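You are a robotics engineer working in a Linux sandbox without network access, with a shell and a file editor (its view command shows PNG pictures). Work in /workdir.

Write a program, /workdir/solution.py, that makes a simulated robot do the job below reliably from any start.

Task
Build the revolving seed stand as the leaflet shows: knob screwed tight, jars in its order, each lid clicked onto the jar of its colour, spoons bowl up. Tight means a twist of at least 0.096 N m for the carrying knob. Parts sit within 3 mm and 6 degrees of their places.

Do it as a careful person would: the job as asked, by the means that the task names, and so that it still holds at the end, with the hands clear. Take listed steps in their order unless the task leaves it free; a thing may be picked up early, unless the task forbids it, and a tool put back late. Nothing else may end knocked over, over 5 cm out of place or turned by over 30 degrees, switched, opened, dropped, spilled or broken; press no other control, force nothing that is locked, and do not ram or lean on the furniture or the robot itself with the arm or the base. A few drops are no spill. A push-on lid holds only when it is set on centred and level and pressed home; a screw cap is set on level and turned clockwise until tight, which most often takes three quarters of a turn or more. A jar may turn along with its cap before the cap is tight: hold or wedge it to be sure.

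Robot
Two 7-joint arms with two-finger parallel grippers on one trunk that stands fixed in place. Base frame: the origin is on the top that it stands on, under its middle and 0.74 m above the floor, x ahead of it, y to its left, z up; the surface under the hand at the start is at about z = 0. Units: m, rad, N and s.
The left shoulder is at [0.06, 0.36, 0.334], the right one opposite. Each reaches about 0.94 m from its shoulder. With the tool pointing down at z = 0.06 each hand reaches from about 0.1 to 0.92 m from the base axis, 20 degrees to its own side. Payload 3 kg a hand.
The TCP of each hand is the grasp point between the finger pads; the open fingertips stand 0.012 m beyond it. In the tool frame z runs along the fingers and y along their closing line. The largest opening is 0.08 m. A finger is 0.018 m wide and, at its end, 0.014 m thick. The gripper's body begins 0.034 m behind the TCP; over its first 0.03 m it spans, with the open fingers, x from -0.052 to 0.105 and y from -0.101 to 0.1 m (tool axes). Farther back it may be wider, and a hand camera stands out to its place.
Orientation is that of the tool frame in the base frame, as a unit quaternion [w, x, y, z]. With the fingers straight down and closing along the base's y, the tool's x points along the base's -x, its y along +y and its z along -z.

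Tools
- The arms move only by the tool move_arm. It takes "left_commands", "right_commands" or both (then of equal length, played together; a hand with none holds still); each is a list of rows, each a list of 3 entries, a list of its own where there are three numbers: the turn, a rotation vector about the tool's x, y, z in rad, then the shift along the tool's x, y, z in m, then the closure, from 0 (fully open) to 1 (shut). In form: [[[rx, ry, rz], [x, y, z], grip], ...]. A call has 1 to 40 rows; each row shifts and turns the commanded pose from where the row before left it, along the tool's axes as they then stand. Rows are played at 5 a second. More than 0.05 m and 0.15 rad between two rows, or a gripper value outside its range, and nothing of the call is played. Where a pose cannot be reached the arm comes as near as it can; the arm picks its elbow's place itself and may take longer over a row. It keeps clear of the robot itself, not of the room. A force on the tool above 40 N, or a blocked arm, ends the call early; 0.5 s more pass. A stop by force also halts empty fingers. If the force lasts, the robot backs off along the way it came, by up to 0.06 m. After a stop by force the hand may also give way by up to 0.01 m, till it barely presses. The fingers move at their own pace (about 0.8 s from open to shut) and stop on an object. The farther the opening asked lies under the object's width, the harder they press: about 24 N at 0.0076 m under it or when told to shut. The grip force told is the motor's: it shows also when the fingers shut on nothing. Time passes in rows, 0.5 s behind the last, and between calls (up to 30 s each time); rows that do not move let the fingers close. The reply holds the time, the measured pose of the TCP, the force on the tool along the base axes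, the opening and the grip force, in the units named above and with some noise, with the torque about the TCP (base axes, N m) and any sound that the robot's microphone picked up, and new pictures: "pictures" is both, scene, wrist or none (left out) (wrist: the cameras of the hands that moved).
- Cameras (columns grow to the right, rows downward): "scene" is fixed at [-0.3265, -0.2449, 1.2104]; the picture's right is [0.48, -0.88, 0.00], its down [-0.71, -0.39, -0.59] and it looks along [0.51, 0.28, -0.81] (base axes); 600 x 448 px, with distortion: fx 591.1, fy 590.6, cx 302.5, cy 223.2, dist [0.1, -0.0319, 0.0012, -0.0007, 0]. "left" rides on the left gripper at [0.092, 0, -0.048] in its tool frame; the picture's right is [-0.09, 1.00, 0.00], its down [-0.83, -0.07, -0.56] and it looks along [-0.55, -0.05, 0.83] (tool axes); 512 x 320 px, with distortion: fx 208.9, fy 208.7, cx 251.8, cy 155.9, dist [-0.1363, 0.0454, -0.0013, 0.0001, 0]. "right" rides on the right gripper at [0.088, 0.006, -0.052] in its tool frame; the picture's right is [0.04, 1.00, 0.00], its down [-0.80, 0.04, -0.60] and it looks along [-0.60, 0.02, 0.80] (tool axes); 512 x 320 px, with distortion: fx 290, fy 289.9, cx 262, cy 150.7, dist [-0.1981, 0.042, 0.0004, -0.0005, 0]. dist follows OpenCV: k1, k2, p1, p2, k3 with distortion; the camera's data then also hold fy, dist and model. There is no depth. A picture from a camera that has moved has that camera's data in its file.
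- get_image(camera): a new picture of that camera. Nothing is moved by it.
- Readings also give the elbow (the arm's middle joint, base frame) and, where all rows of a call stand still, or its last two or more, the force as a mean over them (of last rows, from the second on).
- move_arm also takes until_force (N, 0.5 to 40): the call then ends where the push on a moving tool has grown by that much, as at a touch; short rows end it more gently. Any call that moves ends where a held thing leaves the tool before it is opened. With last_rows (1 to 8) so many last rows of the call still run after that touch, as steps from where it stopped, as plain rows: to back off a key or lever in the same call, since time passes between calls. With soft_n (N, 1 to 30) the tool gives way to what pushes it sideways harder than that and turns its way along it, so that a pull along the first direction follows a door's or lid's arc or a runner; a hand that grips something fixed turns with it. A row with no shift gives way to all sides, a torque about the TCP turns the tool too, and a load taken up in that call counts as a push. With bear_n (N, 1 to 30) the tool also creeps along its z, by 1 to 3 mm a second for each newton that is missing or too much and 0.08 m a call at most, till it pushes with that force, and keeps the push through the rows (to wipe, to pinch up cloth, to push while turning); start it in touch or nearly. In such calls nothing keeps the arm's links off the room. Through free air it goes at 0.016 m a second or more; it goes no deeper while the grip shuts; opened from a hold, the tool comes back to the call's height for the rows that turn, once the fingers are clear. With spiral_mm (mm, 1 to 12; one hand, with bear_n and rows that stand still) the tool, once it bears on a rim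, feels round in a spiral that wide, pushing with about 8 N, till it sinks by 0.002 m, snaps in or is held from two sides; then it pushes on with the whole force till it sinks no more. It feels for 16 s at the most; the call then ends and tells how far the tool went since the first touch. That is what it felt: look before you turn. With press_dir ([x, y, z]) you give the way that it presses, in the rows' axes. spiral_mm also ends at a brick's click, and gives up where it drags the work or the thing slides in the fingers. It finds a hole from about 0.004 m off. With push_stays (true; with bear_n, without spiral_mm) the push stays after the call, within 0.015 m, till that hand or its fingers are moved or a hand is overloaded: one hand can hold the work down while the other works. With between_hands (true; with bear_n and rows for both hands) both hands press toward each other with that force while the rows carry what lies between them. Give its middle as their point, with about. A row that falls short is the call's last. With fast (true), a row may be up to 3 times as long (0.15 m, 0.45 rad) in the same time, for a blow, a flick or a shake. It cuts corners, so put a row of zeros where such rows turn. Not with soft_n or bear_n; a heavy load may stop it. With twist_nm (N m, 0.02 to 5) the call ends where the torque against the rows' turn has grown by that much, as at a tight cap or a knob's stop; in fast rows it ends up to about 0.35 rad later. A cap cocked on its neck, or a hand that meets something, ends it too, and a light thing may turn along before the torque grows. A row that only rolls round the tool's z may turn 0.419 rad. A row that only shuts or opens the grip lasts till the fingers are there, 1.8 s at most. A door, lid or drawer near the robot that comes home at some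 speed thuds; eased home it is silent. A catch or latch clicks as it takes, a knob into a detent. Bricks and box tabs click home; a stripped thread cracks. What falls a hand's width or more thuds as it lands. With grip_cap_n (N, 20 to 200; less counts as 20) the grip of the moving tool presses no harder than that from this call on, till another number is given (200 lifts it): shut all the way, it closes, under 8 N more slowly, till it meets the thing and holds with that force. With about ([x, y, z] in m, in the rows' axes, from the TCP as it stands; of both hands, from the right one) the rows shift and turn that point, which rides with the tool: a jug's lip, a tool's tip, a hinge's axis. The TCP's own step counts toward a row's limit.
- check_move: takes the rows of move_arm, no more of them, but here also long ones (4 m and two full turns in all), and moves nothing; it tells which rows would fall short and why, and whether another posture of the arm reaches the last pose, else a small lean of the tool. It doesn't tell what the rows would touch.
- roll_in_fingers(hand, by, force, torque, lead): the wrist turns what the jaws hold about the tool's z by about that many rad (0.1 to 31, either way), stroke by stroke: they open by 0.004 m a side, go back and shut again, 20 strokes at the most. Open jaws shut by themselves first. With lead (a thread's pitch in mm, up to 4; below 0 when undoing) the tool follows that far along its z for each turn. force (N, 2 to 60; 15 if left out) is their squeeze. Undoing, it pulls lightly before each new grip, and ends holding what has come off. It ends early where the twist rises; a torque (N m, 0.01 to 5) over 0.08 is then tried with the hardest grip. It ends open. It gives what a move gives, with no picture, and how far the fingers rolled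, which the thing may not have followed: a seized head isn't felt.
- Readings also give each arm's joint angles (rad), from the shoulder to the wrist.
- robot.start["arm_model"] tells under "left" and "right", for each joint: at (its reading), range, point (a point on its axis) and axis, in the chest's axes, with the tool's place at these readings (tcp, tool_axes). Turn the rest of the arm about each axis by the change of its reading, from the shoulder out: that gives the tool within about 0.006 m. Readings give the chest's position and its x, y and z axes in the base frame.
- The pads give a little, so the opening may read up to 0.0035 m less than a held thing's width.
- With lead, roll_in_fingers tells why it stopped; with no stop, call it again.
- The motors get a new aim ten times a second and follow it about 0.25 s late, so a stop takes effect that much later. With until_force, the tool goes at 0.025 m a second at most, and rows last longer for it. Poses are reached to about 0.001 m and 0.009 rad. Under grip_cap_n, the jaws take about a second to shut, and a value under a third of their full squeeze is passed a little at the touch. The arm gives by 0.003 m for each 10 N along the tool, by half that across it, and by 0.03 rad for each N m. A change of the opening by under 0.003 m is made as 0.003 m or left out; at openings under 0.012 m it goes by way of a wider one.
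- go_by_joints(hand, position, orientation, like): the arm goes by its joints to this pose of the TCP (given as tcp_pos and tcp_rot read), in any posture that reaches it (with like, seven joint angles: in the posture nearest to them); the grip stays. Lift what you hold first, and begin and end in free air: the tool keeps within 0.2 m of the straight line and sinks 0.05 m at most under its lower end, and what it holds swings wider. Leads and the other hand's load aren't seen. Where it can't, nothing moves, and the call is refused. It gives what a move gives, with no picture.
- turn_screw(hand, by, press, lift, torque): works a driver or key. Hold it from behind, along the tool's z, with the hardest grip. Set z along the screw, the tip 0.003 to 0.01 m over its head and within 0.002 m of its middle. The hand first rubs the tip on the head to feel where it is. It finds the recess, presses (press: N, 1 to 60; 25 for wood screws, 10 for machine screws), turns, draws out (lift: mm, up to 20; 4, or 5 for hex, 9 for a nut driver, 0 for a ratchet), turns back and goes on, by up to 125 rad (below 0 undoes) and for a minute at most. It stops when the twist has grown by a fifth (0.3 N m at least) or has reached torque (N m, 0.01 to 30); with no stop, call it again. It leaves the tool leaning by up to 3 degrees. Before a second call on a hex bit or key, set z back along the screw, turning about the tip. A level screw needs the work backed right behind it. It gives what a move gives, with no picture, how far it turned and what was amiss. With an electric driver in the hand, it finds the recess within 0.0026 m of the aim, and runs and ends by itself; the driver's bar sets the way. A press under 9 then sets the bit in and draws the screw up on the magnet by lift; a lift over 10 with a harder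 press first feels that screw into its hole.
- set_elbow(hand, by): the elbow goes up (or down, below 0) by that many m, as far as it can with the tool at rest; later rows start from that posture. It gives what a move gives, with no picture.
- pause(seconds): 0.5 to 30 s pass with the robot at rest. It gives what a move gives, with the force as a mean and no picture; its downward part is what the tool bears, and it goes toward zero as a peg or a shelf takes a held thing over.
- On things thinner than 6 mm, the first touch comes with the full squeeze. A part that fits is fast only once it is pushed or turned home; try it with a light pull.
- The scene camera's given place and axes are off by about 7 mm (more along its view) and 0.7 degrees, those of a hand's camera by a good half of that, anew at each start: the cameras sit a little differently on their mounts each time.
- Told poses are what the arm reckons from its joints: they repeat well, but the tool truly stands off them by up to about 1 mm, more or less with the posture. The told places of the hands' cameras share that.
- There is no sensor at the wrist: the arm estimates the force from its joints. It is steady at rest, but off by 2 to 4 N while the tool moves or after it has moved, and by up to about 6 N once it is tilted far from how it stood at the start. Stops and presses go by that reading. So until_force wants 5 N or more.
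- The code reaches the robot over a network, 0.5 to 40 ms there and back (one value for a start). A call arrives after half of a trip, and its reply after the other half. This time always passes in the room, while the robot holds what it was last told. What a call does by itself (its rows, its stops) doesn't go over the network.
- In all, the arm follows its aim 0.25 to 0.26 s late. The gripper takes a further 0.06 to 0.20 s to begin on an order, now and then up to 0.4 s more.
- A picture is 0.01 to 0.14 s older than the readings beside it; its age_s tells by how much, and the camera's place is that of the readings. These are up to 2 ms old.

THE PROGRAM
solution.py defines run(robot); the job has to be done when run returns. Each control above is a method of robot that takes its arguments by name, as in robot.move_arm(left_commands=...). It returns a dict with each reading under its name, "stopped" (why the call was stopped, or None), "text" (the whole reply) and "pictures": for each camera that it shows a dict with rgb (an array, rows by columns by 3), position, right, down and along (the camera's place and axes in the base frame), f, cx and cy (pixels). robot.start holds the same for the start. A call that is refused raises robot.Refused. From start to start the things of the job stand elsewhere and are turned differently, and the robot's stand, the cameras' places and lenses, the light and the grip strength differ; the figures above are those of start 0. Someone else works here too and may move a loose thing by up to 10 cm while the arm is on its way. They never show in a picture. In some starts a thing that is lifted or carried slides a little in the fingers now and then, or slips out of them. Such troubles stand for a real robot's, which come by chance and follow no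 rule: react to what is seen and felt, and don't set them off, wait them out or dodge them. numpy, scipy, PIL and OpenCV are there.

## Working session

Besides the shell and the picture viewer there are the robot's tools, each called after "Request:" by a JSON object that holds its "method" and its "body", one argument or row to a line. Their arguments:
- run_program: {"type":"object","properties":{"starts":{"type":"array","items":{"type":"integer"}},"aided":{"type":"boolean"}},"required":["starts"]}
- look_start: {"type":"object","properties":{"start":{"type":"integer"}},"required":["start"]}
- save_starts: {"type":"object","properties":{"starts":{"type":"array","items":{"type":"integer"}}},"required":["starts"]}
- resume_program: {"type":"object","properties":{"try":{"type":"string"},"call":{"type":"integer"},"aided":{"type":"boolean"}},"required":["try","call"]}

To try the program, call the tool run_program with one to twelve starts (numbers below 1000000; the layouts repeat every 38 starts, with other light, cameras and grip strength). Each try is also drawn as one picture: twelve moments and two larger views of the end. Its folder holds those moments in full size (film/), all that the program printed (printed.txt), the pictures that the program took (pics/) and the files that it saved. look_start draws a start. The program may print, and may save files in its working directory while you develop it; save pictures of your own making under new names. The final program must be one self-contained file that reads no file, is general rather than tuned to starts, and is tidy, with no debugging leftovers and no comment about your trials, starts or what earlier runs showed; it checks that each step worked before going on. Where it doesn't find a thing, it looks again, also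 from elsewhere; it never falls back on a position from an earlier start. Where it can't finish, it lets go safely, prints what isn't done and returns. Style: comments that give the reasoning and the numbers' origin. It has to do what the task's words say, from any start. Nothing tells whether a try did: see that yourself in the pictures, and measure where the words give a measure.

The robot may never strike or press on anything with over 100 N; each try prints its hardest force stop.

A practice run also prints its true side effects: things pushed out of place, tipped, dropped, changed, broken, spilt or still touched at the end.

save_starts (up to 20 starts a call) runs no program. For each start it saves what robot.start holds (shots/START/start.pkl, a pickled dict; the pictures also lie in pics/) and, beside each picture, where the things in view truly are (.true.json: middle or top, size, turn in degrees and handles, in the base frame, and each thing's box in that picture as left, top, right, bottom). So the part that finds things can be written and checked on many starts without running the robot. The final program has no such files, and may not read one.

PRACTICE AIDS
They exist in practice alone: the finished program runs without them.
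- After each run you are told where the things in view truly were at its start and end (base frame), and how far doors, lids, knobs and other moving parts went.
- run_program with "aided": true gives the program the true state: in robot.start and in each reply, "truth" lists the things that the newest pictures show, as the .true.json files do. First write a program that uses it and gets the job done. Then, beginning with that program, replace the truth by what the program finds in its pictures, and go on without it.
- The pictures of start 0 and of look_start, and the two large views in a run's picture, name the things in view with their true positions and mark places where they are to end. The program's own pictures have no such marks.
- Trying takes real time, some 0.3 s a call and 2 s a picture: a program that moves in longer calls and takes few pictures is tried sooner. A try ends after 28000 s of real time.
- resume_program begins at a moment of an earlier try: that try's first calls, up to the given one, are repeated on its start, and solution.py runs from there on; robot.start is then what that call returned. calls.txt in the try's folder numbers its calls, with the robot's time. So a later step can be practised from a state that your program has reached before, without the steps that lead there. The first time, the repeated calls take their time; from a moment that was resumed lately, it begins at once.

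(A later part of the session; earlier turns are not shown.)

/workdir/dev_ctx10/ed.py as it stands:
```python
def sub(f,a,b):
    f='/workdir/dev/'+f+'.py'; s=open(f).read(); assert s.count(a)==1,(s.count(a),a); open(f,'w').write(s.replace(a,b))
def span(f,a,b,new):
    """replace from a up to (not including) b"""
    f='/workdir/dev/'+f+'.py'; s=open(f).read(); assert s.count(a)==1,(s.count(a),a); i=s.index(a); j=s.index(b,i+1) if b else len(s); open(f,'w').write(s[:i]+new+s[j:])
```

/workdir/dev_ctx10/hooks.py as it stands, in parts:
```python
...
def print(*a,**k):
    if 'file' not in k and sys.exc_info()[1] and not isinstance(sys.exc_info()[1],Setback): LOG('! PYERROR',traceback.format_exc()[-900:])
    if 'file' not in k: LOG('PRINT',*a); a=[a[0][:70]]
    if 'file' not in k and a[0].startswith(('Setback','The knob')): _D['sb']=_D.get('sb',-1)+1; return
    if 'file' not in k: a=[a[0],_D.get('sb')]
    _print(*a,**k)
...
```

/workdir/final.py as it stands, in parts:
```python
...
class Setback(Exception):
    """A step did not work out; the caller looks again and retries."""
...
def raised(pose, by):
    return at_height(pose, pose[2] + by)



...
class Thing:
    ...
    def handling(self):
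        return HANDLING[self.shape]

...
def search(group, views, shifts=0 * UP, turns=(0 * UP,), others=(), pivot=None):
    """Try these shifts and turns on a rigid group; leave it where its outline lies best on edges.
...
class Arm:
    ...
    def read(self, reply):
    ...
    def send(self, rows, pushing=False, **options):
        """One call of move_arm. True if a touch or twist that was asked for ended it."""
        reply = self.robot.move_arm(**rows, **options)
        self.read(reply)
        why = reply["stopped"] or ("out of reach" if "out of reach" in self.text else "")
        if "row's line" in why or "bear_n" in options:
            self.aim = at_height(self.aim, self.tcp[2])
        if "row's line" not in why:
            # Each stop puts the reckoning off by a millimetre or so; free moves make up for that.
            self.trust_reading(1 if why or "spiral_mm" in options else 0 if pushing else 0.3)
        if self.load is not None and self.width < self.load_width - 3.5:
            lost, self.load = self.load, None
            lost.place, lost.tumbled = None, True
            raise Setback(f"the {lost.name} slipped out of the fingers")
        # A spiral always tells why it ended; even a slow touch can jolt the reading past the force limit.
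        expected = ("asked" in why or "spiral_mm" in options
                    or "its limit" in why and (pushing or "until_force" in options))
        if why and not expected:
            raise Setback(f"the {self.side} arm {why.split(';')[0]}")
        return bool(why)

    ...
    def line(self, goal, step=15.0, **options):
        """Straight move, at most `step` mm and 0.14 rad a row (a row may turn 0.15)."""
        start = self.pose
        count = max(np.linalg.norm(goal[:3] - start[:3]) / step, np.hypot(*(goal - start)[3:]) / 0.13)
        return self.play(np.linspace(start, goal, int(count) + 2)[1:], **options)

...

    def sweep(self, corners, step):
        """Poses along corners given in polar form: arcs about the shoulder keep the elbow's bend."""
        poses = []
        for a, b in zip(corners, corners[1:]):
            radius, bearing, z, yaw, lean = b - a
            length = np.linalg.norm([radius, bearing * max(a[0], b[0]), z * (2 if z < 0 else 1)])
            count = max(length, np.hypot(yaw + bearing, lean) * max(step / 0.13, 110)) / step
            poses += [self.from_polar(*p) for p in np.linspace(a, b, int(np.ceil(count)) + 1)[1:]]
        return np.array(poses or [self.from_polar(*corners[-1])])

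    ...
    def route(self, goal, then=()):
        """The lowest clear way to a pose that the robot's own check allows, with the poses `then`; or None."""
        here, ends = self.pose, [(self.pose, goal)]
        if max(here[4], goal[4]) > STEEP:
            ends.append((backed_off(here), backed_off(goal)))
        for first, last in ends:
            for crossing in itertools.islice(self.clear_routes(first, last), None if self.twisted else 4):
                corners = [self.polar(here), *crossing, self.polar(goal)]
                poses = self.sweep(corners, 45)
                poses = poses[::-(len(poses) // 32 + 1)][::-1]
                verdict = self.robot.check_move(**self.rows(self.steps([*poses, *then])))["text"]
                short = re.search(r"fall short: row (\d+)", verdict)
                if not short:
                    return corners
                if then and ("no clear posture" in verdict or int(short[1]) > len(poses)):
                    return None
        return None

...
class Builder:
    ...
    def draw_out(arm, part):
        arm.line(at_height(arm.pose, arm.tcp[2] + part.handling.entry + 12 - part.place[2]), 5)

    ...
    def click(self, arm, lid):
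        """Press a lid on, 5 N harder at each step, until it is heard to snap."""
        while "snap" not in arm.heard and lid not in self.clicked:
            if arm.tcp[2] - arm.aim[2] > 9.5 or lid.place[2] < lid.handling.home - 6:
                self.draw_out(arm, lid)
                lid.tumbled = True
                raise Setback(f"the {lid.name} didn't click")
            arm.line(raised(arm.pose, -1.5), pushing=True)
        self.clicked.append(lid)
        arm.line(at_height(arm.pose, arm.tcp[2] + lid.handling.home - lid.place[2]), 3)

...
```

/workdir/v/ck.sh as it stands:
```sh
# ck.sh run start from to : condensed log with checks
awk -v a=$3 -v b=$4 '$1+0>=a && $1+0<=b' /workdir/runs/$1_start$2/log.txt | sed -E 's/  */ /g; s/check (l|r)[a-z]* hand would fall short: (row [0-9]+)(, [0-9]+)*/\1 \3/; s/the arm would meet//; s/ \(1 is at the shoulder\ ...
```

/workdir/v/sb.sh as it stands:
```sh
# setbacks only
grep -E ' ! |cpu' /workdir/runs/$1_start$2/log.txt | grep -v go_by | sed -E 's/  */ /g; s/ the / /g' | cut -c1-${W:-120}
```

Request:
{"method": "run_program", "body": {
  "starts": [51,56,48,54,57,58,59,61,62,63,64,65],
  "aided": true
}}

```text
start 51: the program ran to its end; ended at 2177 s after 2153 calls; force stops 0; side effects: none; picture: runs/051_start51/film.png
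truly, at the start (base frame, m): iron stand foot middle [0.136, 0.071, 0.039], turned -134.0 degrees; thrust bearing middle [0.241, -0.086, -0.002], turned 12.0 degrees; turning dish middle [0.318, 0.302, 0.002], turned -81.0 degrees; spacer sleeve middle [0.326, -0.237, 0.001], turned -130.0 degrees; jar plate middle [0.349, 0.076, 0.003], turned -146.0 degrees; green seed jar middle [0.225, -0.396, 0.024], turned 106.0 degrees; yellow seed jar middle [0.425, -0.219, 0.024], turned 53.0 degrees; pink seed jar middle [0.472, -0.446, 0.024], turned 158.0 degrees; seed spoon middle [0.492, -0.212, 0.052], turned -71.0 degrees; seed spoon middle [0.508, -0.259, 0.052], turned -71.0 degrees; seed spoon middle [0.524, -0.306, 0.052], turned -71.0 degrees; carrying knob middle [0.408, -0.136, 0.007], turned -89.0 degrees; green jar lid middle [0.324, -0.162, -0.001], turned -155.0 degrees; yellow jar lid middle [0.1, -0.163, -0.001], turned -60.0 degrees; pink jar lid middle [0.376, -0.067, -0.001], turned -171.0 degrees; leaflet middle [0.617, -0.03, 0.126], turned -81.0 degrees
truly, at the end (base frame, m): iron stand foot middle [0.382, -0.303, 0.039], turned 151.0 degrees; turning dish middle [0.382, -0.303, 0.028], turned -112.0 degrees; jar plate middle [0.382, -0.303, 0.062], turned -130.0 degrees; green seed jar middle [0.414, -0.331, 0.054], turned 66.0 degrees; yellow seed jar middle [0.389, -0.261, 0.054], turned 15.0 degrees; pink seed jar middle [0.342, -0.318, 0.054], turned 165.0 degrees; seed spoon middle [0.373, -0.356, 0.074], turned -89.0 degrees; seed spoon middle [0.432, -0.284, 0.074], turned 174.0 degrees; seed spoon middle [0.34, -0.268, 0.074], turned 94.0 degrees; carrying knob middle [0.382, -0.303, 0.102], turned 45.0 degrees; green jar lid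 middle [0.414, -0.331, 0.083], turned 97.0 degrees; yellow jar lid middle [0.389, -0.261, 0.083], turned -2.0 degrees; pink jar lid middle [0.342, -0.318, 0.083], turned 39.0 degrees
The stand is built. 3

start 56: the program ran to its end; ended at 1688 s after 1598 calls; force stops 0; side effects: none; picture: runs/051_start56/film.png
truly, at the start (base frame, m): iron stand foot middle [0.28, -0.172, 0.036], turned 60.0 degrees; thrust bearing middle [0.607, -0.391, -0.004], turned -76.0 degrees; turning dish middle [0.175, 0.19, 0.0], turned 19.0 degrees; spacer sleeve middle [0.202, 0.027, -0.002], turned 2.0 degrees; jar plate middle [0.45, 0.067, 0.001], turned -67.0 degrees; green seed jar middle [0.302, -0.397, 0.022], turned -115.0 degrees; yellow seed jar middle [0.418, -0.093, 0.022], turned -91.0 degrees; pink seed jar middle [0.194, -0.344, 0.022], turned 82.0 degrees; seed spoon middle [0.45, -0.261, 0.05], turned -89.0 degrees; seed spoon middle [0.435, -0.299, 0.05], turned -90.0 degrees; seed spoon middle [0.451, -0.361, 0.05], turned -89.0 degrees; carrying knob middle [0.335, -0.029, 0.005], turned 145.0 degrees; green jar lid middle [0.359, -0.33, -0.003], turned -83.0 degrees; yellow jar lid middle [0.552, -0.255, -0.003], turned 153.0 degrees; pink jar lid middle [0.437, -0.447, -0.003], turned 49.0 degrees; leaflet middle [0.689, -0.089, 0.123], turned -84.0 degrees
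truly, at the end (base frame, m): turning dish middle [0.28, -0.173, 0.026], turned 79.0 degrees; jar plate middle [0.28, -0.173, 0.06], turned -127.0 degrees; green seed jar middle [0.314, -0.199, 0.052], turned -158.0 degrees; yellow seed jar middle [0.285, -0.131, 0.052], turned -7.0 degrees; pink seed jar middle [0.241, -0.19, 0.052], turned -141.0 degrees; seed spoon middle [0.274, -0.227, 0.072], turned -96.0 degrees; seed spoon middle [0.237, -0.141, 0.072], turned 143.0 degrees; seed spoon middle [0.329, -0.152, 0.072], turned 29.0 degrees; carrying knob middle [0.28, -0.173, 0.1], turned -36.0 degrees; green jar lid middle [0.314, -0.199, 0.081], turned -97.0 degrees; yellow jar lid middle [0.285, -0.131, 0.081], turned 79.0 degrees; pink jar lid middle [0.241, -0.19, 0.081], turned -86.0 degrees
The stand is built. 0

start 48: the program ran to its end; ended at 1758 s after 2078 calls; force stops 0; side effects: none; picture: runs/051_start48/film.png
truly, at the start (base frame, m): iron stand foot middle [0.409, 0.069, 0.043], turned 179.0 degrees; thrust bearing middle [0.315, 0.127, 0.003], turned 18.0 degrees; turning dish middle [0.237, 0.428, 0.007], turned -86.0 degrees; spacer sleeve middle [0.113, 0.045, 0.005], turned -96.0 degrees; jar plate middle [0.484, 0.254, 0.008], turned 42.0 degrees; green seed jar middle [0.15, -0.166, 0.029], turned 92.0 degrees; yellow seed jar middle [0.281, -0.172, 0.029], turned 126.0 degrees; pink seed jar middle [0.323, -0.022, 0.029], turned 145.0 degrees; seed spoon middle [0.486, -0.094, 0.057], turned -104.0 degrees; seed spoon middle [0.474, -0.143, 0.057], turned -104.0 degrees; seed spoon middle [0.461, -0.19, 0.057], turned -113.0 degrees; carrying knob middle [0.385, -0.088, 0.012], turned -103.0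 degrees; green jar lid middle [0.143, 0.171, 0.004], turned -171.0 degrees; yellow jar lid middle [0.227, -0.343, 0.004], turned 37.0 degrees; pink jar lid middle [0.6, 0.322, 0.004], turned 55.0 degrees; spoon block middle [0.473, -0.141, 0.014], turned -104.0 degrees
truly, at the end (base frame, m): turning dish middle [0.409, 0.158, 0.033], turned -41.0 degrees; jar plate middle [0.409, 0.159, 0.067], turned 41.0 degrees; green seed jar middle [0.452, 0.167, 0.059], turned 114.0 degrees; yellow seed jar middle [0.382, 0.191, 0.059], turned -137.0 degrees; pink seed jar middle [0.395, 0.118, 0.059], turned 49.0 degrees; seed spoon middle [0.356, 0.148, 0.079], turned -166.0 degrees; seed spoon middle [0.427, 0.21, 0.079], turned 65.0 degrees; seed spoon middle [0.444, 0.118, 0.079], turned -37.0 degrees; carrying knob middle [0.409, 0.158, 0.107], turned -155.0 degrees; green jar lid middle [0.452, 0.167, 0.088], turned -144.0 degrees; yellow jar lid middle [0.382, 0.191, 0.088], turned 152.0 degrees; pink jar lid middle [0.395, 0.118, 0.088], turned -105.0 degrees
The stand is built. 2

start 54: the program ran to its end; ended at 2432 s after 2448 calls; force stops 0; side effects: none; picture: runs/051_start54/film.png
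truly, at the start (base frame, m): iron stand foot middle [0.316, 0.144, 0.039], turned -5.0 degrees; thrust bearing middle [0.306, 0.031, -0.001], turned 16.0 degrees; turning dish middle [0.247, 0.494, 0.003], turned -83.0 degrees; spacer sleeve middle [0.225, 0.3, 0.001], turned 134.0 degrees; jar plate middle [0.416, 0.331, 0.004], turned 162.0 degrees; green seed jar middle [0.37, 0.003, 0.025], turned -125.0 degrees; yellow seed jar middle [0.402, -0.224, 0.025], turned -66.0 degrees; pink seed jar middle [0.471, -0.238, 0.025], turned -120.0 degrees; seed spoon middle [0.429, -0.036, 0.053], turned -35.0 degrees; seed spoon middle [0.448, -0.086, 0.053], turned -70.0 degrees; seed spoon middle [0.465, -0.133, 0.053], turned -70.0 degrees; carrying knob middle [0.439, 0.095, 0.008], turned -17.0 degrees; green jar lid middle [0.275, -0.055, 0.0], turned 0.0 degrees; yellow jar lid middle [0.158, -0.023, 0.0], turned -180.0 degrees; pink jar lid middle [0.16, 0.139, 0.0], turned -107.0 degrees; leaflet middle [0.645, 0.102, 0.126], turned -92.0 degrees
truly, at the end (base frame, m): iron stand foot middle [0.317, 0.143, 0.039], turned -6.0 degrees; turning dish middle [0.317, 0.143, 0.029], turned -103.0 degrees; jar plate middle [0.317, 0.143, 0.063], turned 146.0 degrees; yellow seed jar middle [0.298, 0.181, 0.055], turned 16.0 degrees; pink seed jar middle [0.294, 0.107, 0.055], turned 136.0 degrees; seed spoon middle [0.263, 0.147, 0.075], turned 11.0 degrees; seed spoon middle [0.347, 0.188, 0.075], turned 52.0 degrees; seed spoon middle [0.34, 0.095, 0.075], turned -59.0 degrees; carrying knob middle [0.317, 0.143, 0.103], turned 112.0 degrees; green jar lid middle [0.359, 0.14, 0.084], turned 21.0 degrees; yellow jar lid middle [0.298, 0.181, 0.084], turned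 140.0 degrees; pink jar lid middle [0.294, 0.107, 0.084], turned 146.0 degrees
The stand is built. 6

start 57: the program ran to its end; ended at 1640 s after 1668 calls; force stops 0; side effects: none; picture: runs/051_start57/film.png
truly, at the start (base frame, m): iron stand foot middle [0.35, 0.12, 0.044], turned -110.0 degrees; thrust bearing middle [0.276, -0.091, 0.004], turned 15.0 degrees; turning dish middle [0.315, 0.335, 0.008], turned 98.0 degrees; spacer sleeve middle [0.247, 0.142, 0.006], turned 67.0 degrees; jar plate middle [0.242, 0.578, 0.009], turned 105.0 degrees; green seed jar middle [0.341, -0.113, 0.03], turned -66.0 degrees; yellow seed jar middle [0.231, 0.068, 0.03], turned -118.0 degrees; pink seed jar middle [0.253, -0.219, 0.03], turned -123.0 degrees; seed spoon middle [0.478, -0.01, 0.058], turned -85.0 degrees; seed spoon middle [0.483, -0.06, 0.058], turned -85.0 degrees; seed spoon middle [0.487, -0.11, 0.058], turned -82.0 degrees; carrying knob middle [0.559, 0.413, 0.013], turned -157.0 degrees; green jar lid middle [0.324, -0.047, 0.005], turned 77.0 degrees; yellow jar lid middle [0.433, 0.05, 0.005], turned 84.0 degrees; pink jar lid middle [0.479, -0.234, 0.005], turned -68.0 degrees; leaflet middle [0.665, 0.062, 0.131], turned -102.0 degrees
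truly, at the end (base frame, m): iron stand foot middle [0.348, 0.12, 0.044], turned -110.0 degrees; turning dish middle [0.348, 0.12, 0.034], turned 79.0 degrees; jar plate middle [0.348, 0.12, 0.068], turned 45.0 degrees; yellow seed jar middle [0.389, 0.131, 0.06], turned -93.0 degrees; pink seed jar middle [0.318, 0.151, 0.06], turned -33.0 degrees; seed spoon middle [0.296, 0.106, 0.08], turned -154.0 degrees; seed spoon middle [0.386, 0.082, 0.08], turned -43.0 degrees; seed spoon middle [0.362, 0.173, 0.08], turned 60.0 degrees; carrying knob middle [0.348, 0.12, 0.108], turned 32.0 degrees; green jar lid middle [0.337, 0.079, 0.089], turned 16.0 degrees; yellow jar lid middle [0.389, 0.131, 0.089], turned 86.0 degrees; pink jar lid middle [0.318, 0.151, 0.089], turned 104.0 degrees
The stand is built. 1

start 58: the program ran to its end; ended at 1693 s after 1829 calls; force stops 0; side effects: none; picture: runs/051_start58/film.png
truly, at the start (base frame, m): iron stand foot middle [0.39, 0.029, 0.045], turned 77.0 degrees; thrust bearing middle [0.21, -0.282, 0.004], turned -110.0 degrees; turning dish middle [0.315, 0.417, 0.008], turned -82.0 degrees; spacer sleeve middle [0.134, 0.202, 0.007], turned 9.0 degrees; jar plate middle [0.333, 0.206, 0.009], turned 174.0 degrees; green seed jar middle [0.36, -0.331, 0.03], turned -169.0 degrees; yellow seed jar middle [0.397, -0.181, 0.03], turned -37.0 degrees; pink seed jar middle [0.246, -0.063, 0.03], turned -137.0 degrees; seed spoon middle [0.461, -0.136, 0.058], turned -62.0 degrees; seed spoon middle [0.483, -0.177, 0.058], turned -33.0 degrees; seed spoon middle [0.508, -0.225, 0.058], turned -62.0 degrees; carrying knob middle [0.123, 0.107, 0.013], turned -81.0 degrees; green jar lid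 middle [0.294, -0.215, 0.005], turned 16.0 degrees; yellow jar lid middle [0.203, 0.076, 0.005], turned 131.0 degrees; pink jar lid middle [0.359, -0.116, 0.005], turned -46.0 degrees; spoon block middle [0.483, -0.181, 0.015], turned -62.0 degrees
truly, at the end (base frame, m): turning dish middle [0.392, 0.03, 0.034], turned -127.0 degrees; jar plate middle [0.392, 0.029, 0.068], turned 174.0 degrees; green seed jar middle [0.43, 0.047, 0.06], turned 169.0 degrees; yellow seed jar middle [0.357, 0.054, 0.06], turned 96.0 degrees; pink seed jar middle [0.388, -0.013, 0.06], turned 160.0 degrees; seed spoon middle [0.343, 0.006, 0.08], turned -159.0 degrees; seed spoon middle [0.436, -0.003, 0.08], turned 138.0 degrees; seed spoon middle [0.396, 0.082, 0.08], turned 70.0 degrees; carrying knob middle [0.391, 0.03, 0.108], turned 18.0 degrees; green jar lid middle [0.43, 0.047, 0.09], turned 55.0 degrees; yellow jar lid middle [0.357, 0.054, 0.09], turned -124.0 degrees; pink jar lid middle [0.388, -0.013, 0.09], turned 8.0 degrees
The stand is built. 2

start 59: the program ran to its end; ended at 1575 s after 1515 calls; force stops 0; side effects: none; picture: runs/051_start59/film.png
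truly, at the start (base frame, m): iron stand foot middle [0.436, 0.093, 0.039], turned 91.0 degrees; thrust bearing middle [0.334, 0.161, -0.001], turned 137.0 degrees; turning dish middle [0.444, 0.297, 0.003], turned 2.0 degrees; spacer sleeve middle [0.324, 0.079, 0.001], turned -121.0 degrees; jar plate middle [0.375, 0.56, 0.004], turned -148.0 degrees; green seed jar middle [0.615, -0.217, 0.025], turned -58.0 degrees; yellow seed jar middle [0.121, 0.025, 0.025], turned 97.0 degrees; pink seed jar middle [0.387, -0.084, 0.025], turned 35.0 degrees; seed spoon middle [0.473, -0.057, 0.053], turned -155.0 degrees; seed spoon middle [0.46, -0.105, 0.053], turned -110.0 degrees; seed spoon middle [0.443, -0.152, 0.053], turned -110.0 degrees; carrying knob middle [0.322, 0.299, 0.008], turned -162.0 degrees; green jar lid middle [0.372, -0.149, 0.0], turned 176.0 degrees; yellow jar lid middle [0.304, -0.048, 0.0], turned 136.0 degrees; pink jar lid middle [0.228, 0.191, 0.0], turned 170.0 degrees; leaflet middle [0.671, 0.139, 0.126], turned -91.0 degrees
truly, at the end (base frame, m): turning dish middle [0.492, 0.134, 0.029], turned 156.0 degrees; jar plate middle [0.492, 0.134, 0.063], turned 156.0 degrees; green seed jar middle [0.475, 0.095, 0.055], turned -136.0 degrees; yellow seed jar middle [0.534, 0.138, 0.055], turned 134.0 degrees; pink seed jar middle [0.467, 0.168, 0.055], turned 25.0 degrees; seed spoon middle [0.439, 0.127, 0.075], turned -159.0 degrees; seed spoon middle [0.524, 0.09, 0.075], turned -64.0 degrees; seed spoon middle [0.514, 0.183, 0.075], turned 55.0 degrees; carrying knob middle [0.492, 0.134, 0.103], turned 179.0 degrees; green jar lid middle [0.475, 0.095, 0.084], turned 39.0 degrees; yellow jar lid middle [0.534, 0.138, 0.084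], turned 173.0 degrees; pink jar lid middle [0.467, 0.168, 0.084], turned -93.0 degrees
The stand is built. 1

start 61: the program ran to its end; ended at 1629 s after 1640 calls; force stops 0; side effects: none; picture: runs/051_start61/film.png
truly, at the start (base frame, m): iron stand foot middle [0.413, 0.152, 0.036], turned 153.0 degrees; thrust bearing middle [0.314, 0.424, -0.004], turned -3.0 degrees; turning dish middle [0.418, 0.34, 0.0], turned -104.0 degrees; jar plate middle [0.525, 0.561, 0.001], turned -73.0 degrees; green seed jar middle [0.374, -0.185, 0.022], turned -107.0 degrees; yellow seed jar middle [0.257, -0.197, 0.022], turned 63.0 degrees; pink seed jar middle [0.309, -0.067, 0.022], turned -10.0 degrees; seed spoon middle [0.458, -0.02, 0.05], turned -107.0 degrees; seed spoon middle [0.445, -0.064, 0.05], turned -63.0 degrees; seed spoon middle [0.428, -0.115, 0.05], turned -117.0 degrees; carrying knob middle [0.262, 0.188, 0.005], turned 172.0 degrees; green jar lid middle [0.283, 0.037, -0.003], turned -13.0 degrees; yellow jar lid middle [0.197, 0.281, -0.003], turned 25.0 degrees; pink jar lid middle [0.117, -0.096, -0.003], turned 103.0 degrees; steel canister lid middle [0.557, -0.408, 0.091], turned 153.0 degrees; steel canister middle [0.557, -0.408, 0.044], turned 153.0 degrees
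truly, at the end (base frame, m): iron stand foot middle [0.414, 0.153, 0.036], turned 152.0 degrees; turning dish middle [0.414, 0.153, 0.026], turned -144.0 degrees; jar plate middle [0.414, 0.153, 0.06], turned -150.0 degrees; green seed jar middle [0.435, 0.116, 0.052], turned -91.0 degrees; yellow seed jar middle [0.435, 0.19, 0.052], turned -150.0 degrees; pink seed jar middle [0.372, 0.153, 0.052], turned 150.0 degrees; seed spoon middle [0.468, 0.153, 0.072], turned 19.0 degrees; seed spoon middle [0.387, 0.107, 0.072], turned 61.0 degrees; seed spoon middle [0.387, 0.199, 0.072], turned -56.0 degrees; carrying knob middle [0.414, 0.153, 0.1], turned 67.0 degrees; green jar lid middle [0.435, 0.116, 0.081], turned 17.0 degrees; yellow jar lid middle [0.435, 0.19, 0.081], turned 69.0 degrees; pink jar lid middle [0.372, 0.153, 0.081], turned -175.0 degrees; steel canister lid middle [0.557, -0.408, 0.091], turned 153.0 degrees
The stand is built. 1

start 62: the program ran to its end; ended at 1692 s after 1884 calls; force stops 0; side effects: none; picture: runs/051_start62/film.png
truly, at the start (base frame, m): iron stand foot middle [0.405, 0.089, 0.045], turned -105.0 degrees; thrust bearing middle [0.302, 0.393, 0.005], turned -79.0 degrees; turning dish middle [0.538, 0.479, 0.009], turned 78.0 degrees; spacer sleeve middle [0.327, 0.284, 0.007], turned 128.0 degrees; jar plate middle [0.48, 0.235, 0.01], turned -127.0 degrees; green seed jar middle [0.229, 0.042, 0.031], turned -96.0 degrees; yellow seed jar middle [0.212, 0.172, 0.031], turned 104.0 degrees; pink seed jar middle [0.241, -0.297, 0.031], turned 21.0 degrees; seed spoon middle [0.396, -0.141, 0.059], turned -128.0 degrees; seed spoon middle [0.365, -0.18, 0.059], turned -128.0 degrees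; seed spoon middle [0.334, -0.219, 0.059], turned -128.0 degrees; carrying knob middle [0.283, 0.156, 0.014], turned 108.0 degrees; green jar lid middle [0.306, -0.032, 0.006], turned -11.0 degrees; yellow jar lid middle [0.055, -0.154, 0.006], turned -130.0 degrees; pink jar lid middle [0.265, -0.134, 0.006], turned 115.0 degrees; leaflet middle [0.666, 0.028, 0.132], turned -110.0 degrees
truly, at the end (base frame, m): iron stand foot middle [0.404, 0.088, 0.045], turned -105.0 degrees; turning dish middle [0.404, 0.088, 0.035], turned -164.0 degrees; jar plate middle [0.404, 0.088, 0.069], turned -172.0 degrees; green seed jar middle [0.411, 0.046, 0.061], turned -148.0 degrees; yellow seed jar middle [0.437, 0.115, 0.061], turned 139.0 degrees; pink seed jar middle [0.364, 0.103, 0.061], turned -145.0 degrees; seed spoon middle [0.455, 0.068, 0.081], turned -35.0 degrees; seed spoon middle [0.395, 0.141, 0.081], turned 112.0 degrees; seed spoon middle [0.361, 0.054, 0.081], turned -156.0 degrees; carrying knob middle [0.404, 0.088, 0.109], turned -142.0 degrees; green jar lid middle [0.411, 0.046, 0.09], turned 5.0 degrees; yellow jar lid middle [0.437, 0.115, 0.09], turned -104.0 degrees; pink jar lid middle [0.364, 0.103, 0.09], turned 175.0 degrees; steel canister lid middle [0.583, -0.474, 0.1], turned 165.0 degrees
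The stand is built. 1

start 63: the program ran to its end; ended at 1665 s after 1681 calls; force stops 0; side effects: none; picture: runs/051_start63/film.png
truly, at the start (base frame, m): iron stand foot middle [0.348, 0.059, 0.04], turned -108.0 degrees; thrust bearing middle [0.196, 0.121, 0.0], turned 83.0 degrees; turning dish middle [0.397, 0.507, 0.004], turned -105.0 degrees; spacer sleeve middle [0.224, 0.021, 0.002], turned 110.0 degrees; jar plate middle [0.369, 0.234, 0.005], turned -37.0 degrees; green seed jar middle [0.454, -0.297, 0.026], turned 12.0 degrees; yellow seed jar middle [0.307, -0.148, 0.026], turned -115.0 degrees; pink seed jar middle [0.088, -0.091, 0.026], turned -146.0 degrees; seed spoon middle [0.475, -0.088, 0.054], turned -125.0 degrees; seed spoon middle [0.446, -0.129, 0.054], turned -125.0 degrees; seed spoon middle [0.416, -0.166, 0.054], turned -85.0 degrees; carrying knob middle [0.472, 0.099, 0.009], turned 48.0 degrees; yellow jar lid middle [0.281, -0.08, 0.001], turned 24.0 degrees; pink jar lid middle [0.448, -0.005, 0.001], turned 27.0 degrees; steel canister lid middle [0.558, -0.466, 0.095], turned 119.0 degrees; leaflet middle [0.631, -0.047, 0.128], turned -102.0 degrees
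truly, at the end (base frame, m): iron stand foot middle [0.349, 0.06, 0.04], turned -108.0 degrees; turning dish middle [0.349, 0.06, 0.03], turned -9.0 degrees; jar plate middle [0.349, 0.06, 0.064], turned -98.0 degrees; green seed jar middle [0.391, 0.054, 0.056], turned 17.0 degrees; yellow seed jar middle [0.333, 0.1, 0.056], turned -17.0 degrees; pink seed jar middle [0.323, 0.027, 0.056], turned 137.0 degrees; seed spoon middle [0.369, 0.011, 0.076], turned -48.0 degrees; seed spoon middle [0.295, 0.068, 0.076], turned -172.0 degrees; seed spoon middle [0.382, 0.103, 0.076], turned -144.0 degrees; carrying knob middle [0.349, 0.06, 0.104], turned -4.0 degrees; green jar lid middle [0.391, 0.054, 0.085], turned 31.0 degrees; yellow jar lid middle [0.333, 0.1, 0.085], turned 84.0 degrees; pink jar lid middle [0.323, 0.027, 0.085], turned -18.0 degrees; steel canister lid middle [0.558, -0.466, 0.095], turned 119.0 degrees
The stand is built. 2

start 64: the program ran to its end; ended at 1678 s after 1867 calls; force stops 0; side effects: none; picture: runs/051_start64/film.png
truly, at the start (base frame, m): iron stand foot middle [0.26, 0.085, 0.042], turned 95.0 degrees; thrust bearing middle [0.274, 0.268, 0.001], turned -24.0 degrees; turning dish middle [0.233, 0.614, 0.005], turned -97.0 degrees; spacer sleeve middle [0.212, 0.226, 0.004], turned -77.0 degrees; jar plate middle [0.36, 0.399, 0.006], turned 69.0 degrees; green seed jar middle [0.47, -0.147, 0.027], turned -93.0 degrees; pink seed jar middle [0.46, 0.087, 0.027], turned -110.0 degrees; seed spoon middle [0.402, -0.038, 0.055], turned -130.0 degrees; seed spoon middle [0.398, -0.087, 0.055], turned -99.0 degrees; seed spoon middle [0.39, -0.136, 0.055], turned -99.0 degrees; carrying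 knob middle [0.388, 0.12, 0.01], turned 119.0 degrees; yellow jar lid middle [0.415, 0.253, 0.002], turned -56.0 degrees; pink jar lid middle [0.113, 0.046, 0.002], turned -7.0 degrees; leaflet middle [0.656, 0.181, 0.129], turned -93.0 degrees; steel canister lid middle [0.674, -0.327, 0.096], turned 119.0 degrees; steel canister middle [0.674, -0.327, 0.049], turned 119.0 degrees
truly, at the end (base frame, m): turning dish middle [0.261, 0.086, 0.031], turned -65.0 degrees; jar plate middle [0.26, 0.086, 0.065], turned 12.0 degrees; green seed jar middle [0.301, 0.073, 0.057], turned -93.0 degrees; yellow seed jar middle [0.252, 0.128, 0.057], turned -96.0 degrees; pink seed jar middle [0.228, 0.058, 0.057], turned 70.0 degrees; seed spoon middle [0.271, 0.033, 0.077], turned -72.0 degrees; seed spoon middle [0.301, 0.124, 0.077], turned 39.0 degrees; seed spoon middle [0.21, 0.103, 0.077], turned 2.0 degrees; carrying knob middle [0.26, 0.086, 0.105], turned -83.0 degrees; green jar lid middle [0.301, 0.073, 0.087], turned -180.0 degrees; yellow jar lid middle [0.252, 0.128, 0.087], turned 67.0 degrees; pink jar lid middle [0.228, 0.058, 0.087], turned -123.0 degrees
The stand is built. 1

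start 65: the program ran to its end; ended at 1566 s after 1665 calls; force stops 0; side effects: none; picture: runs/051_start65/film.png
truly, at the start (base frame, m): iron stand foot middle [0.252, 0.09, 0.044], turned -11.0 degrees; thrust bearing middle [0.094, 0.059, 0.004], turned 35.0 degrees; turning dish middle [0.241, 0.356, 0.008], turned 72.0 degrees; spacer sleeve middle [0.278, 0.216, 0.006], turned -3.0 degrees; jar plate middle [0.341, 0.523, 0.009], turned -99.0 degrees; green seed jar middle [0.159, -0.042, 0.03], turned 163.0 degrees; yellow seed jar middle [0.022, -0.196, 0.03], turned 23.0 degrees; pink seed jar middle [0.36, -0.173, 0.03], turned 145.0 degrees; seed spoon middle [0.427, 0.068, 0.058], turned -98.0 degrees; seed spoon middle [0.419, 0.019, 0.058], turned -95.0 degrees; seed spoon middle [0.413, -0.028, 0.057], turned -73.0 degrees; carrying knob middle [0.375, 0.206, 0.013], turned -173.0 degrees; green jar lid middle [0.256, -0.181, 0.005], turned -90.0 degrees; yellow jar lid middle [0.125, 0.186, 0.005], turned 135.0 degrees; pink jar lid middle [0.224, -0.076, 0.005], turned 147.0 degrees; leaflet middle [0.595, 0.114, 0.131], turned -95.0 degrees
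truly, at the end (base frame, m): iron stand foot middle [0.253, 0.091, 0.044], turned -9.0 degrees; turning dish middle [0.253, 0.09, 0.034], turned 126.0 degrees; jar plate middle [0.253, 0.09, 0.068], turned -130.0 degrees; green seed jar middle [0.286, 0.063, 0.06], turned -161.0 degrees; yellow seed jar middle [0.261, 0.131, 0.06], turned 34.0 degrees; pink seed jar middle [0.213, 0.076, 0.06], turned 40.0 degrees; seed spoon middle [0.212, 0.126, 0.08], turned -50.0 degrees; seed spoon middle [0.419, 0.02, 0.058], turned -96.0 degrees; seed spoon middle [0.413, -0.027, 0.057], turned -74.0 degrees; carrying knob middle [0.253, 0.091, 0.108], turned 135.0 degrees; green jar lid middle [0.286, 0.063, 0.089], turned -27.0 degrees; yellow jar lid middle [0.261, 0.131, 0.089], turned -129.0 degrees; pink jar lid middle [0.213, 0.076, 0.089], turned 42.0 degrees; spoon block middle [0.419, 0.02, 0.015], turned -99.0 degrees
Not done: spoon 2, spoon 3 30
```

```bash
cd /workdir; for s in 65 51 48 54 58 63; do echo == $s; W=120 sh v/sb.sh 051 $s | awk '{k=$4 $5 $6 $7 $8; if (c[k]++<3) print}'; done; grep "=== spoon" runs/051_start65/log.txt | sed -E 's/  */ /g' | cut -c1-125 | head
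```

```text
== 65
 244 254.9 ! lower bearing slipped out of fingers score 0.73 bearing[251.5 89.7 104.4]t2.5 err[ 0.3 -0.4 1.3]T0
1136 1195.7 ! take left arm finds no clear way score 0.61 yellow jar[258.4 130. 30.4]t0.1 err[-1.7 -2. 0.3]T0
1581 1541.5 ! advance right arm out of reach score 0.67 spoon 1[211.5 127. 30.6]t0.8 err[-0.8 0.4 0.5]T0
1584 1542.4 ! survey right arm out of reach score 0.67 spoon 1[211.5 127. 30.6]t0.8 err[-0.8 0.4 0.5]T0
1587 1543.2 ! survey right arm out of reach score 0.67 spoon 1[211.5 127. 30.6]t0.8 err[-0.8 0.4 0.5]T0
1590 1544.1 ! survey right arm out of reach score 0.67 spoon 1[211.5 127. 30.6]t0.8 err[-0.8 0.4 0.5]T0
1665 1565.7 < cpu 164
== 51
1053 1111.7 ! set_down pink jar slipped out of fingers score 0.53 pink jar[ 472.6 -446.9 0. ]t0.0 err[ 0.6 -0.9 1. ]T0
1354 1344.6 ! approach pink jar slipped out of fingers score 0.43 pink jar[328. 65.7 0.1]t0.0 err[1. 0.6 0.4]T0
1705 1671.3 ! approach pink lid slipped out of fingers score 0.63 pink lid[376.8 -67. 0. ]t0.0 err[ 0.8 -0. 0.3]T0
2153 2176.8 < cpu 323
== 48
 831 601.5 ! set_down left arm finds no clear way score 0.62 knob[ 360.1 -315.7 11.9]t86.0 err[ 0.8 0.3 -0.1]T85
1518 1251.6 ! take right arm finds no clear way score 0.67 yellow jar[383. 192.3 30.2]t0.1 err[-0. 0.3 0.6]T0
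2078 1758.5 < cpu 229
== 54
1415 1262.9 ! approach right arm finds no clear way score 0.67 yellow lid[158. -23.3 0. ]t0.0 err[ 0. -0.3 -0.2]T0
1543 1417.7 ! click yellow lid didn't click score 0.58 yellow lid[297.8 180.9 152. ]t0.4 err[-0.2 -0.1 0.8]T0
1671 1564.7 ! click yellow lid didn't click score 0.57 yellow lid[297.7 181.5 152.3]t0.2 err[-0.3 -0.5 1.1]T0
1803 1717.9 ! click yellow lid didn't click score 0.55 yellow lid[298.8 179.8 152.5]t0.1 err[-0.2 -0.2 1.3]T0
2448 2431.9 < cpu 353
== 58
 208 202.7 ! drive_home bearing isn't home score 0.74 bearing[390.4 28.8 21.1]t2.5 err[-0.4 -0. 1. ]T2
1242 1027.2 ! take fingers missed pink jar score 0.36 pink jar[246.1 -63.2 0. ]t0.0 err[ 0.1 -0.2 0.9]T0
1829 1693.3 < cpu 201
== 63
 99 134.8 ! take fingers missed pink lid score 0.61 pink lid[447.7 -4.7 -0. ]t0.0 err[-0.3 0.3 0.1]T0
 951 1020.6 ! see_part pink jar isn't where it was score 0.28 pink jar[ 88.1 -90.9 -0. ]t0.0 err[0.1 0.1 0.1]T0
1681 1664.9 < cpu 201
1525 1473.4 > take === spoon 1 right [427.9 69.4 79.5 1.6 0. ] -> [211.4 124.5 100.8 2.5 0. ] seat=True
```

```bash
cd /workdir && awk '$1+0>=1562 && $1+0<=1588' runs/051_start65/log.txt | grep -v "pic \|PRINT" | sed -E 's/  */ /g' | cut -c1-330; echo; sh v/ck.sh 051 54 1500 1543 | grep -v "pic " | tail -32
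```

```text
1562 1526.2 check right hand would fall short: row 5, 6, 7, 8, 9, 10, 11, 12, 13, 14 (row 5: the arm would meet the other arm; short by 0.0 m and 0.122 rad; no clear posture reaches the last pose from here; it does with the tool turned by [0.087, 0.227, -0.087] rad about the ba
1563 1526.2 check right hand would fall short: row 4, 5, 6, 7, 8, 9, 10, 11, 12, 13 (row 4: the arm would meet the other arm; short by 0.0 m and 0.157 rad; no clear posture reaches the last pose from here; it does with the tool turned by [-0.052, 0.244, -0.087] rad about the ba
1564 1526.2 check right hand would fall short: row 4, 5, 6, 7, 8, 9, 10, 11, 12, 13 (row 4: the arm would meet the other arm; short by 0.0 m and 0.157 rad; no clear posture reaches the last pose from here; it does with the tool turned by [-0.052, 0.244, -0.087] rad about the ba
1565 1526.2 check right hand would fall short: row 4, 5, 6, 7, 8, 9, 10, 11, 12, 13, 14 (row 4: the arm would meet the other arm; short by 0.0 m and 0.14 rad; no clear posture reaches the last pose from here; it does with the tool turned by [0.227, -0.052, 0.122] rad about the 
1566 1526.2 check right hand would fall short: row 4, 5, 6, 7, 8, 9, 10, 11, 12, 13, 14 (row 4: the arm would meet the other arm; short by 0.0 m and 0.14 rad; no clear posture reaches the last pose from here; it does with the tool turned by [0.227, -0.052, 0.122] rad about the 
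1567 1526.2 check right hand would fall short: row 6, 7, 8, 9, 10, 11, 12, 13, 14, 15, 16 (row 6: the arm would meet the other arm; short by 0.0 m and 0.105 rad; no clear posture reaches the last pose from here; it does with the tool turned by [-0.052, 0.227, -0.122] rad about 
1568 1526.2 check right hand would fall short: row 6, 7, 8, 9, 10, 11, 12, 13, 14, 15, 16 (row 6: the arm would meet the other arm; short by 0.0 m and 0.105 rad; no clear posture reaches the last pose from here; it does with the tool turned by [-0.052, 0.227, -0.122] rad about 
1569 1526.2 check right hand would fall short: row 6, 7, 8, 9, 10, 11, 12, 13, 14, 15, 16, 17 (row 6: the arm would meet the other arm; short by 0.0 m and 0.122 rad; no clear posture reaches the last pose from here; it does with the tool turned by [-0.192, 0.157, -0.087] rad ab
1570 1526.2 check right hand would fall short: row 6, 7, 8, 9, 10, 11, 12, 13, 14, 15, 16, 17 (row 6: the arm would meet the other arm; short by 0.0 m and 0.122 rad; no clear posture reaches the last pose from here; it does with the tool turned by [-0.192, 0.157, -0.087] rad ab
1572 1527.8 . r 2 [176.1 90.3 159.9] F [-0. -0. 1.] M 0.18 w 80.0 0.0 
1575 1529.2 . r 4 [246.8 161.1 159.9] F [-1. -2. -0.] M 0.15 w 80.0 0.0 
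1578 1530.5 . r 3 [210.9 124.9 160.8] F [-1. 0. -0.] M 0.15 w 80.0 0.0 
1578 1530.5 < see_on_seat True 0.59 spoon 1[211.5 127. 31. ]t0.8 err[-0.8 0.3 0.8]T0
1578 1530.5 < see_stand 0.67 foot[252.6 91.1 1.6]t0.2 err[-0.4 -0. 2. ]T0 plate yaw -40.0 t0.0 [ 0.13 -0.28 58.93]
1579 1530.5 check right hand would fall short: row 5 (row 5: the arm would meet the other arm; short by 0.007 m and 0.0 rad; another posture of the arm reaches the last pose)
1581 1541.5 . r 38 [210.5 126.1 372. ] F [-2. -1. -0.] M 0.08 w 80.0 0.0 right hand out of reach, approached as far as the arm can: row 5 (row 5: the arm would meet the other arm; short by 0.007 m and 0.0 rad)
1581 1541.5 ! advance the right arm out of reach score 0.67 spoon 1[211.5 127. 30.6]t0.8 err[-0.8 0.4 0.5]T0
1582 1541.5 check right hand would fall short: row 1 (row 1: the arm would meet the other arm; short by 0.006 m and 0.0 rad; another posture of the arm reaches the last pose)
1584 1542.4 . r 34 [210.4 125.9 373. ] F [-2. -1. -0.] M 0.04 w 80.0 0.0 right hand out of reach, approached as far as the arm can: row 1 (row 1: the arm would meet the other arm; short by 0.006 m and 0.0 rad)
1584 1542.4 ! survey the right arm out of reach score 0.67 spoon 1[211.5 127. 30.6]t0.8 err[-0.8 0.4 0.5]T0
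1585 1542.4 check right hand would fall short: row 1 (row 1: the arm would meet the other arm; short by 0.006 m and 0.0 rad; another posture of the arm reaches the last pose)
1587 1543.2 . r 34 [210.4 126. 372.9] F [-2. -1. -0.] M 0.05 w 80.0 0.0 right hand out of reach, approached as far as the arm can: row 1 (row 1: the arm would meet the other arm; short by 0.006 m and 0.0 rad)
1587 1543.2 ! survey the right arm out of reach score 0.67 spoon 1[211.5 127. 30.6]t0.8 err[-0.8 0.4 0.5]T0
1588 1543.2 check right hand would fall short: row 1 (row 1: the arm would meet the other arm; short by 0.006 m and 0.0 rad; another posture of the arm reaches the last pose)

1508 1379.3 . r 27 [140. -54. 68.9] F [ 0. -2. -0.] M 0.32 w 63.6 0.0 
1511 1380.5 . r 3 [174.8 6.9 68.8] F [-1. 0. 0.] M 0.0 w 63.6 0.2 
1514 1382.1 . r 2 [157.6 -22.5 69.5] F [-0. 0. -0.] M -0.01 w 63.6 0.0 
1514 1382.1 < see_part 0.63 yellow lid[157.5 -23.6 0. ]t0.0 err[-0.5 -0.6 -0.2]T0
1515 1383.0 . r 1 [158.2 -23.2 61.2] F [ 0. -1. 2.] M 0.21 w 63.6 0.0 
1516 1385.7 . r 11 {uf7} [157.5 -23.3 9.4] F [-0. -0. 0.] M 0.11 w 63.6 0.0 
1517 1387.3 . r 1 [157.5 -23.3 9.6] F [-0. -1. -1.] M 0.2 w 46.2 30.7 
1518 1389.0 . r 6 [157.5 -23. 44.4] F [ 1. -0. 0.] M -0.14 w 46.2 30.9 
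1519 1389.0 r  (row 11:  the other arm; short by 0.011 0.035 A
1521 1392.8 . r 11 [252. 162.7 160.1] F [ 0. -0. 1.] M 0.1 w 46.2 30.6 
1524 1396.4 . r 15 [343. 200.8 161.3] F [0. 0. 1.] M 0.22 w 46.2 31.3 
1527 1397.5 . r 3 [297.5 181.3 160.5] F [ 0. -0. 0.] M 0.3 w 46.2 30.6 
1527 1397.5 < see_stand 0.63 foot[316.9 142.9 2. ]t0.2 err[-0.3 -0.2 2.3]T0 plate yaw -7.2 t0.4 [-0.36 0. 59.34]
1529 1403.0 . r 2 [297.7 181.4 160.4] F [ 0. -0. 0.] M 0.3 w 46.2 30.6 
1529 1403.0 > see_load [-5.45 -0. 14.82] [ 0.36 0. -0.93]
1530 1403.0 < see_load 0.58 [-5.45 -0. 14.82] [ 0.36 0. -0.93] yellow lid[297.7 181.3 150.8]t0.3 err[-0.3 0.3 -0.4]T0
1531 1406.7 . r 15 {uf7} [299.5 181.7 104.7] F [1. 1. 1.] M 0.2 w 46.2 30.6 
1532 1407.4 . r 1 [299.1 182. 104.2] F [-1. -0. 0.] M 0.27 w 46.2 31.5 
1533 1409.5 . r 8 {uf7} [299. 181.9 95.1] F [-0. -0. 0.] M 0.17 w 46.2 31.2 
1533 1409.5 < start miss [ 0.2 -0.2 2.5]
1534 1410.2 . r 1 [299.2 182.3 94.1] F [-1. -1. 2.] M 0.2 w 46.2 30.5 
1535 1410.9 . r 1 [299.3 182.7 93.9] F [-1. -1. 5.] M 0.21 w 46.2 30.9 
1536 1411.6 . r 1 [299.2 182.8 94. ] F [-0. -1. 9.] M 0.22 w 46.2 30.8 
1537 1412.3 . r 1 [299.1 183.3 93.8] F [-1. -1. 11.] M 0.14 w 46.2 30.4 
1538 1413.0 . r 1 [299.4 183.9 93.4] F [-1. -1. 13.] M 0.17 w 46.2 31.5 
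1539 1413.7 . r 1 [299.2 184.1 93.2] F [-1. -0. 15.] M 0.17 w 46.2 30.8 
1540 1414.4 . r 1 [299.1 184.7 92.6] F [-0. 0. 16.] M 0.13 w 46.2 31.0 
1541 1415.1 . r 1 [299. 185.2 92.1] F [-0. 0. 18.] M 0.12 w 46.2 31.1 
1542 1415.8 . r 1 [299.1 185.5 91.4] F [-1. 0. 20.] M 0.15 w 46.2 31.4 
1543 1417.7 . r 7 [298.9 181.7 112.6] F [ 1. -0. -0.] M -0.07 w 46.2 30.8 
1543 1417.7 ! click the yellow lid didn't click score 0.58 yellow lid[297.8 180.9 152. ]t0.4 err[-0.2 -0.1 0.8]T0
1543 1417.7 PRINT Setback: the yellow lid didn't click.
```

```bash
cd /workdir && python3 - <<'E'
import re,glob
o=[]
for f in sorted(glob.glob('/workdir/runs/0[45][0189]_start*/log.txt')):
    L=open(f).read().split('\n')
    for i,l in enumerate(L):
        if '< click' in l:
            j=i-1
            while ' . ' in L[j] and re.search(r'\. [lr] 1 ',L[j]): j-=1
            F=[float(re.search(r'F \[([^\]]*)\]',x)[1].split()[2]) for x in L[j+1:i]]
            if F: o.append((int(max(F)),len(F)-1))
print(len(o),sorted(o)[-25:])
E
python3 - <<'E'
import sys; sys.path.insert(0,'/workdir/dev'); from ed import *
sub('p3_arm','''            raise Setback(f"the {self.side} arm {why.split(';')[0]}")''','''            raise (Setback if reply["stopped"] else NoWay)(f"the {self.side} arm {why.split(';')[0]}")''')
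sub('p3_arm','''("out of reach" if "out of reach" in self.text else "")''','''("fell short" if "out of reach" in self.text else "")''')
sub('p3_arm','''    def sweep(self, corners, step):''','''    def sweep(self, corners, step, coarser=1):''')
sub('p3_arm','''max(step / 0.13, 110)) / step
''','''max(step / 0.13, 110)) / step / coarser
''')
sub('p3_arm','''                poses = self.sweep(corners, 45)
                poses = poses[::-(len(poses) // 32 + 1)][::-1]
''','''                sweeps = (self.sweep(corners, 45, coarser) for coarser in itertools.count(1, 0.5))
                poses = next(poses for poses in sweeps if len(poses) + len(then) <= 40)  # rows in one call
''')
span('p5_job','        """Press a lid on, 5 N harder','        self.clicked.append(lid)','''        """Press a lid on, a few newtons harder at each step, until it is heard to snap; that takes up to 25 N."""
        jolted = False
        while "snap" not in arm.heard and lid not in self.clicked:
            if jolted or arm.push > 33 or arm.tcp[2] - arm.aim[2] > 20 or lid.place[2] < lid.handling.home - 8:
                self.draw_out(arm, lid)
                lid.tumbled = True
                raise Setback(f"the {lid.name} didn't click")
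            jolted = arm.line(raised(arm.pose, -1.5), pushing=True)
''')
E
sh v/ck.sh 051 54 1880 1990 | grep -v "pic " | grep -B16 "< click"; grep "=== yellow lid" runs/051_start54/log.txt | sed -E 's/  */ /g' | cut -c1-125
```

```text
11 [(9, 3), (9, 3), (10, 3), (10, 3), (11, 3), (12, 3), (13, 3), (13, 3), (13, 3), (13, 4), (18, 3)]
1389 1233.4 > take === yellow lid right [156.9 -26.1 15.9 0.8 0.4] -> [299.3 182.5 98.9 2. 0.4] seat=True
1505 1366.1 > take === yellow lid right [157.6 -23.8 15.9 2.6 0.4] -> [298. 181.9 98.9 2. 0.4] seat=True
1635 1512.8 > take === yellow lid right [157.8 -23.7 15.9 2.6 0.4] -> [297.9 181.4 98.9 2. 0.4] seat=True
1764 1664.5 > take === yellow lid right [157.4 -24.1 15.9 2.6 0.4] -> [298.8 180.2 98.9 2. 0.4] seat=True
1899 1814.5 > take === yellow lid right [157.7 -25.2 15.9 2.6 0.4] -> [298.7 179.5 98.9 2. 0.4] seat=True
2031 1967.7 > take === yellow lid right [158.4 -25.4 15.9 2.6 0.4] -> [298. 180.3 98.9 2. 0.4] seat=True
2163 2121.7 > take === yellow lid right [157.1 -24.5 15.9 2.6 0.4] -> [298.2 179.6 98.9 1.9 0.4] seat=True
```

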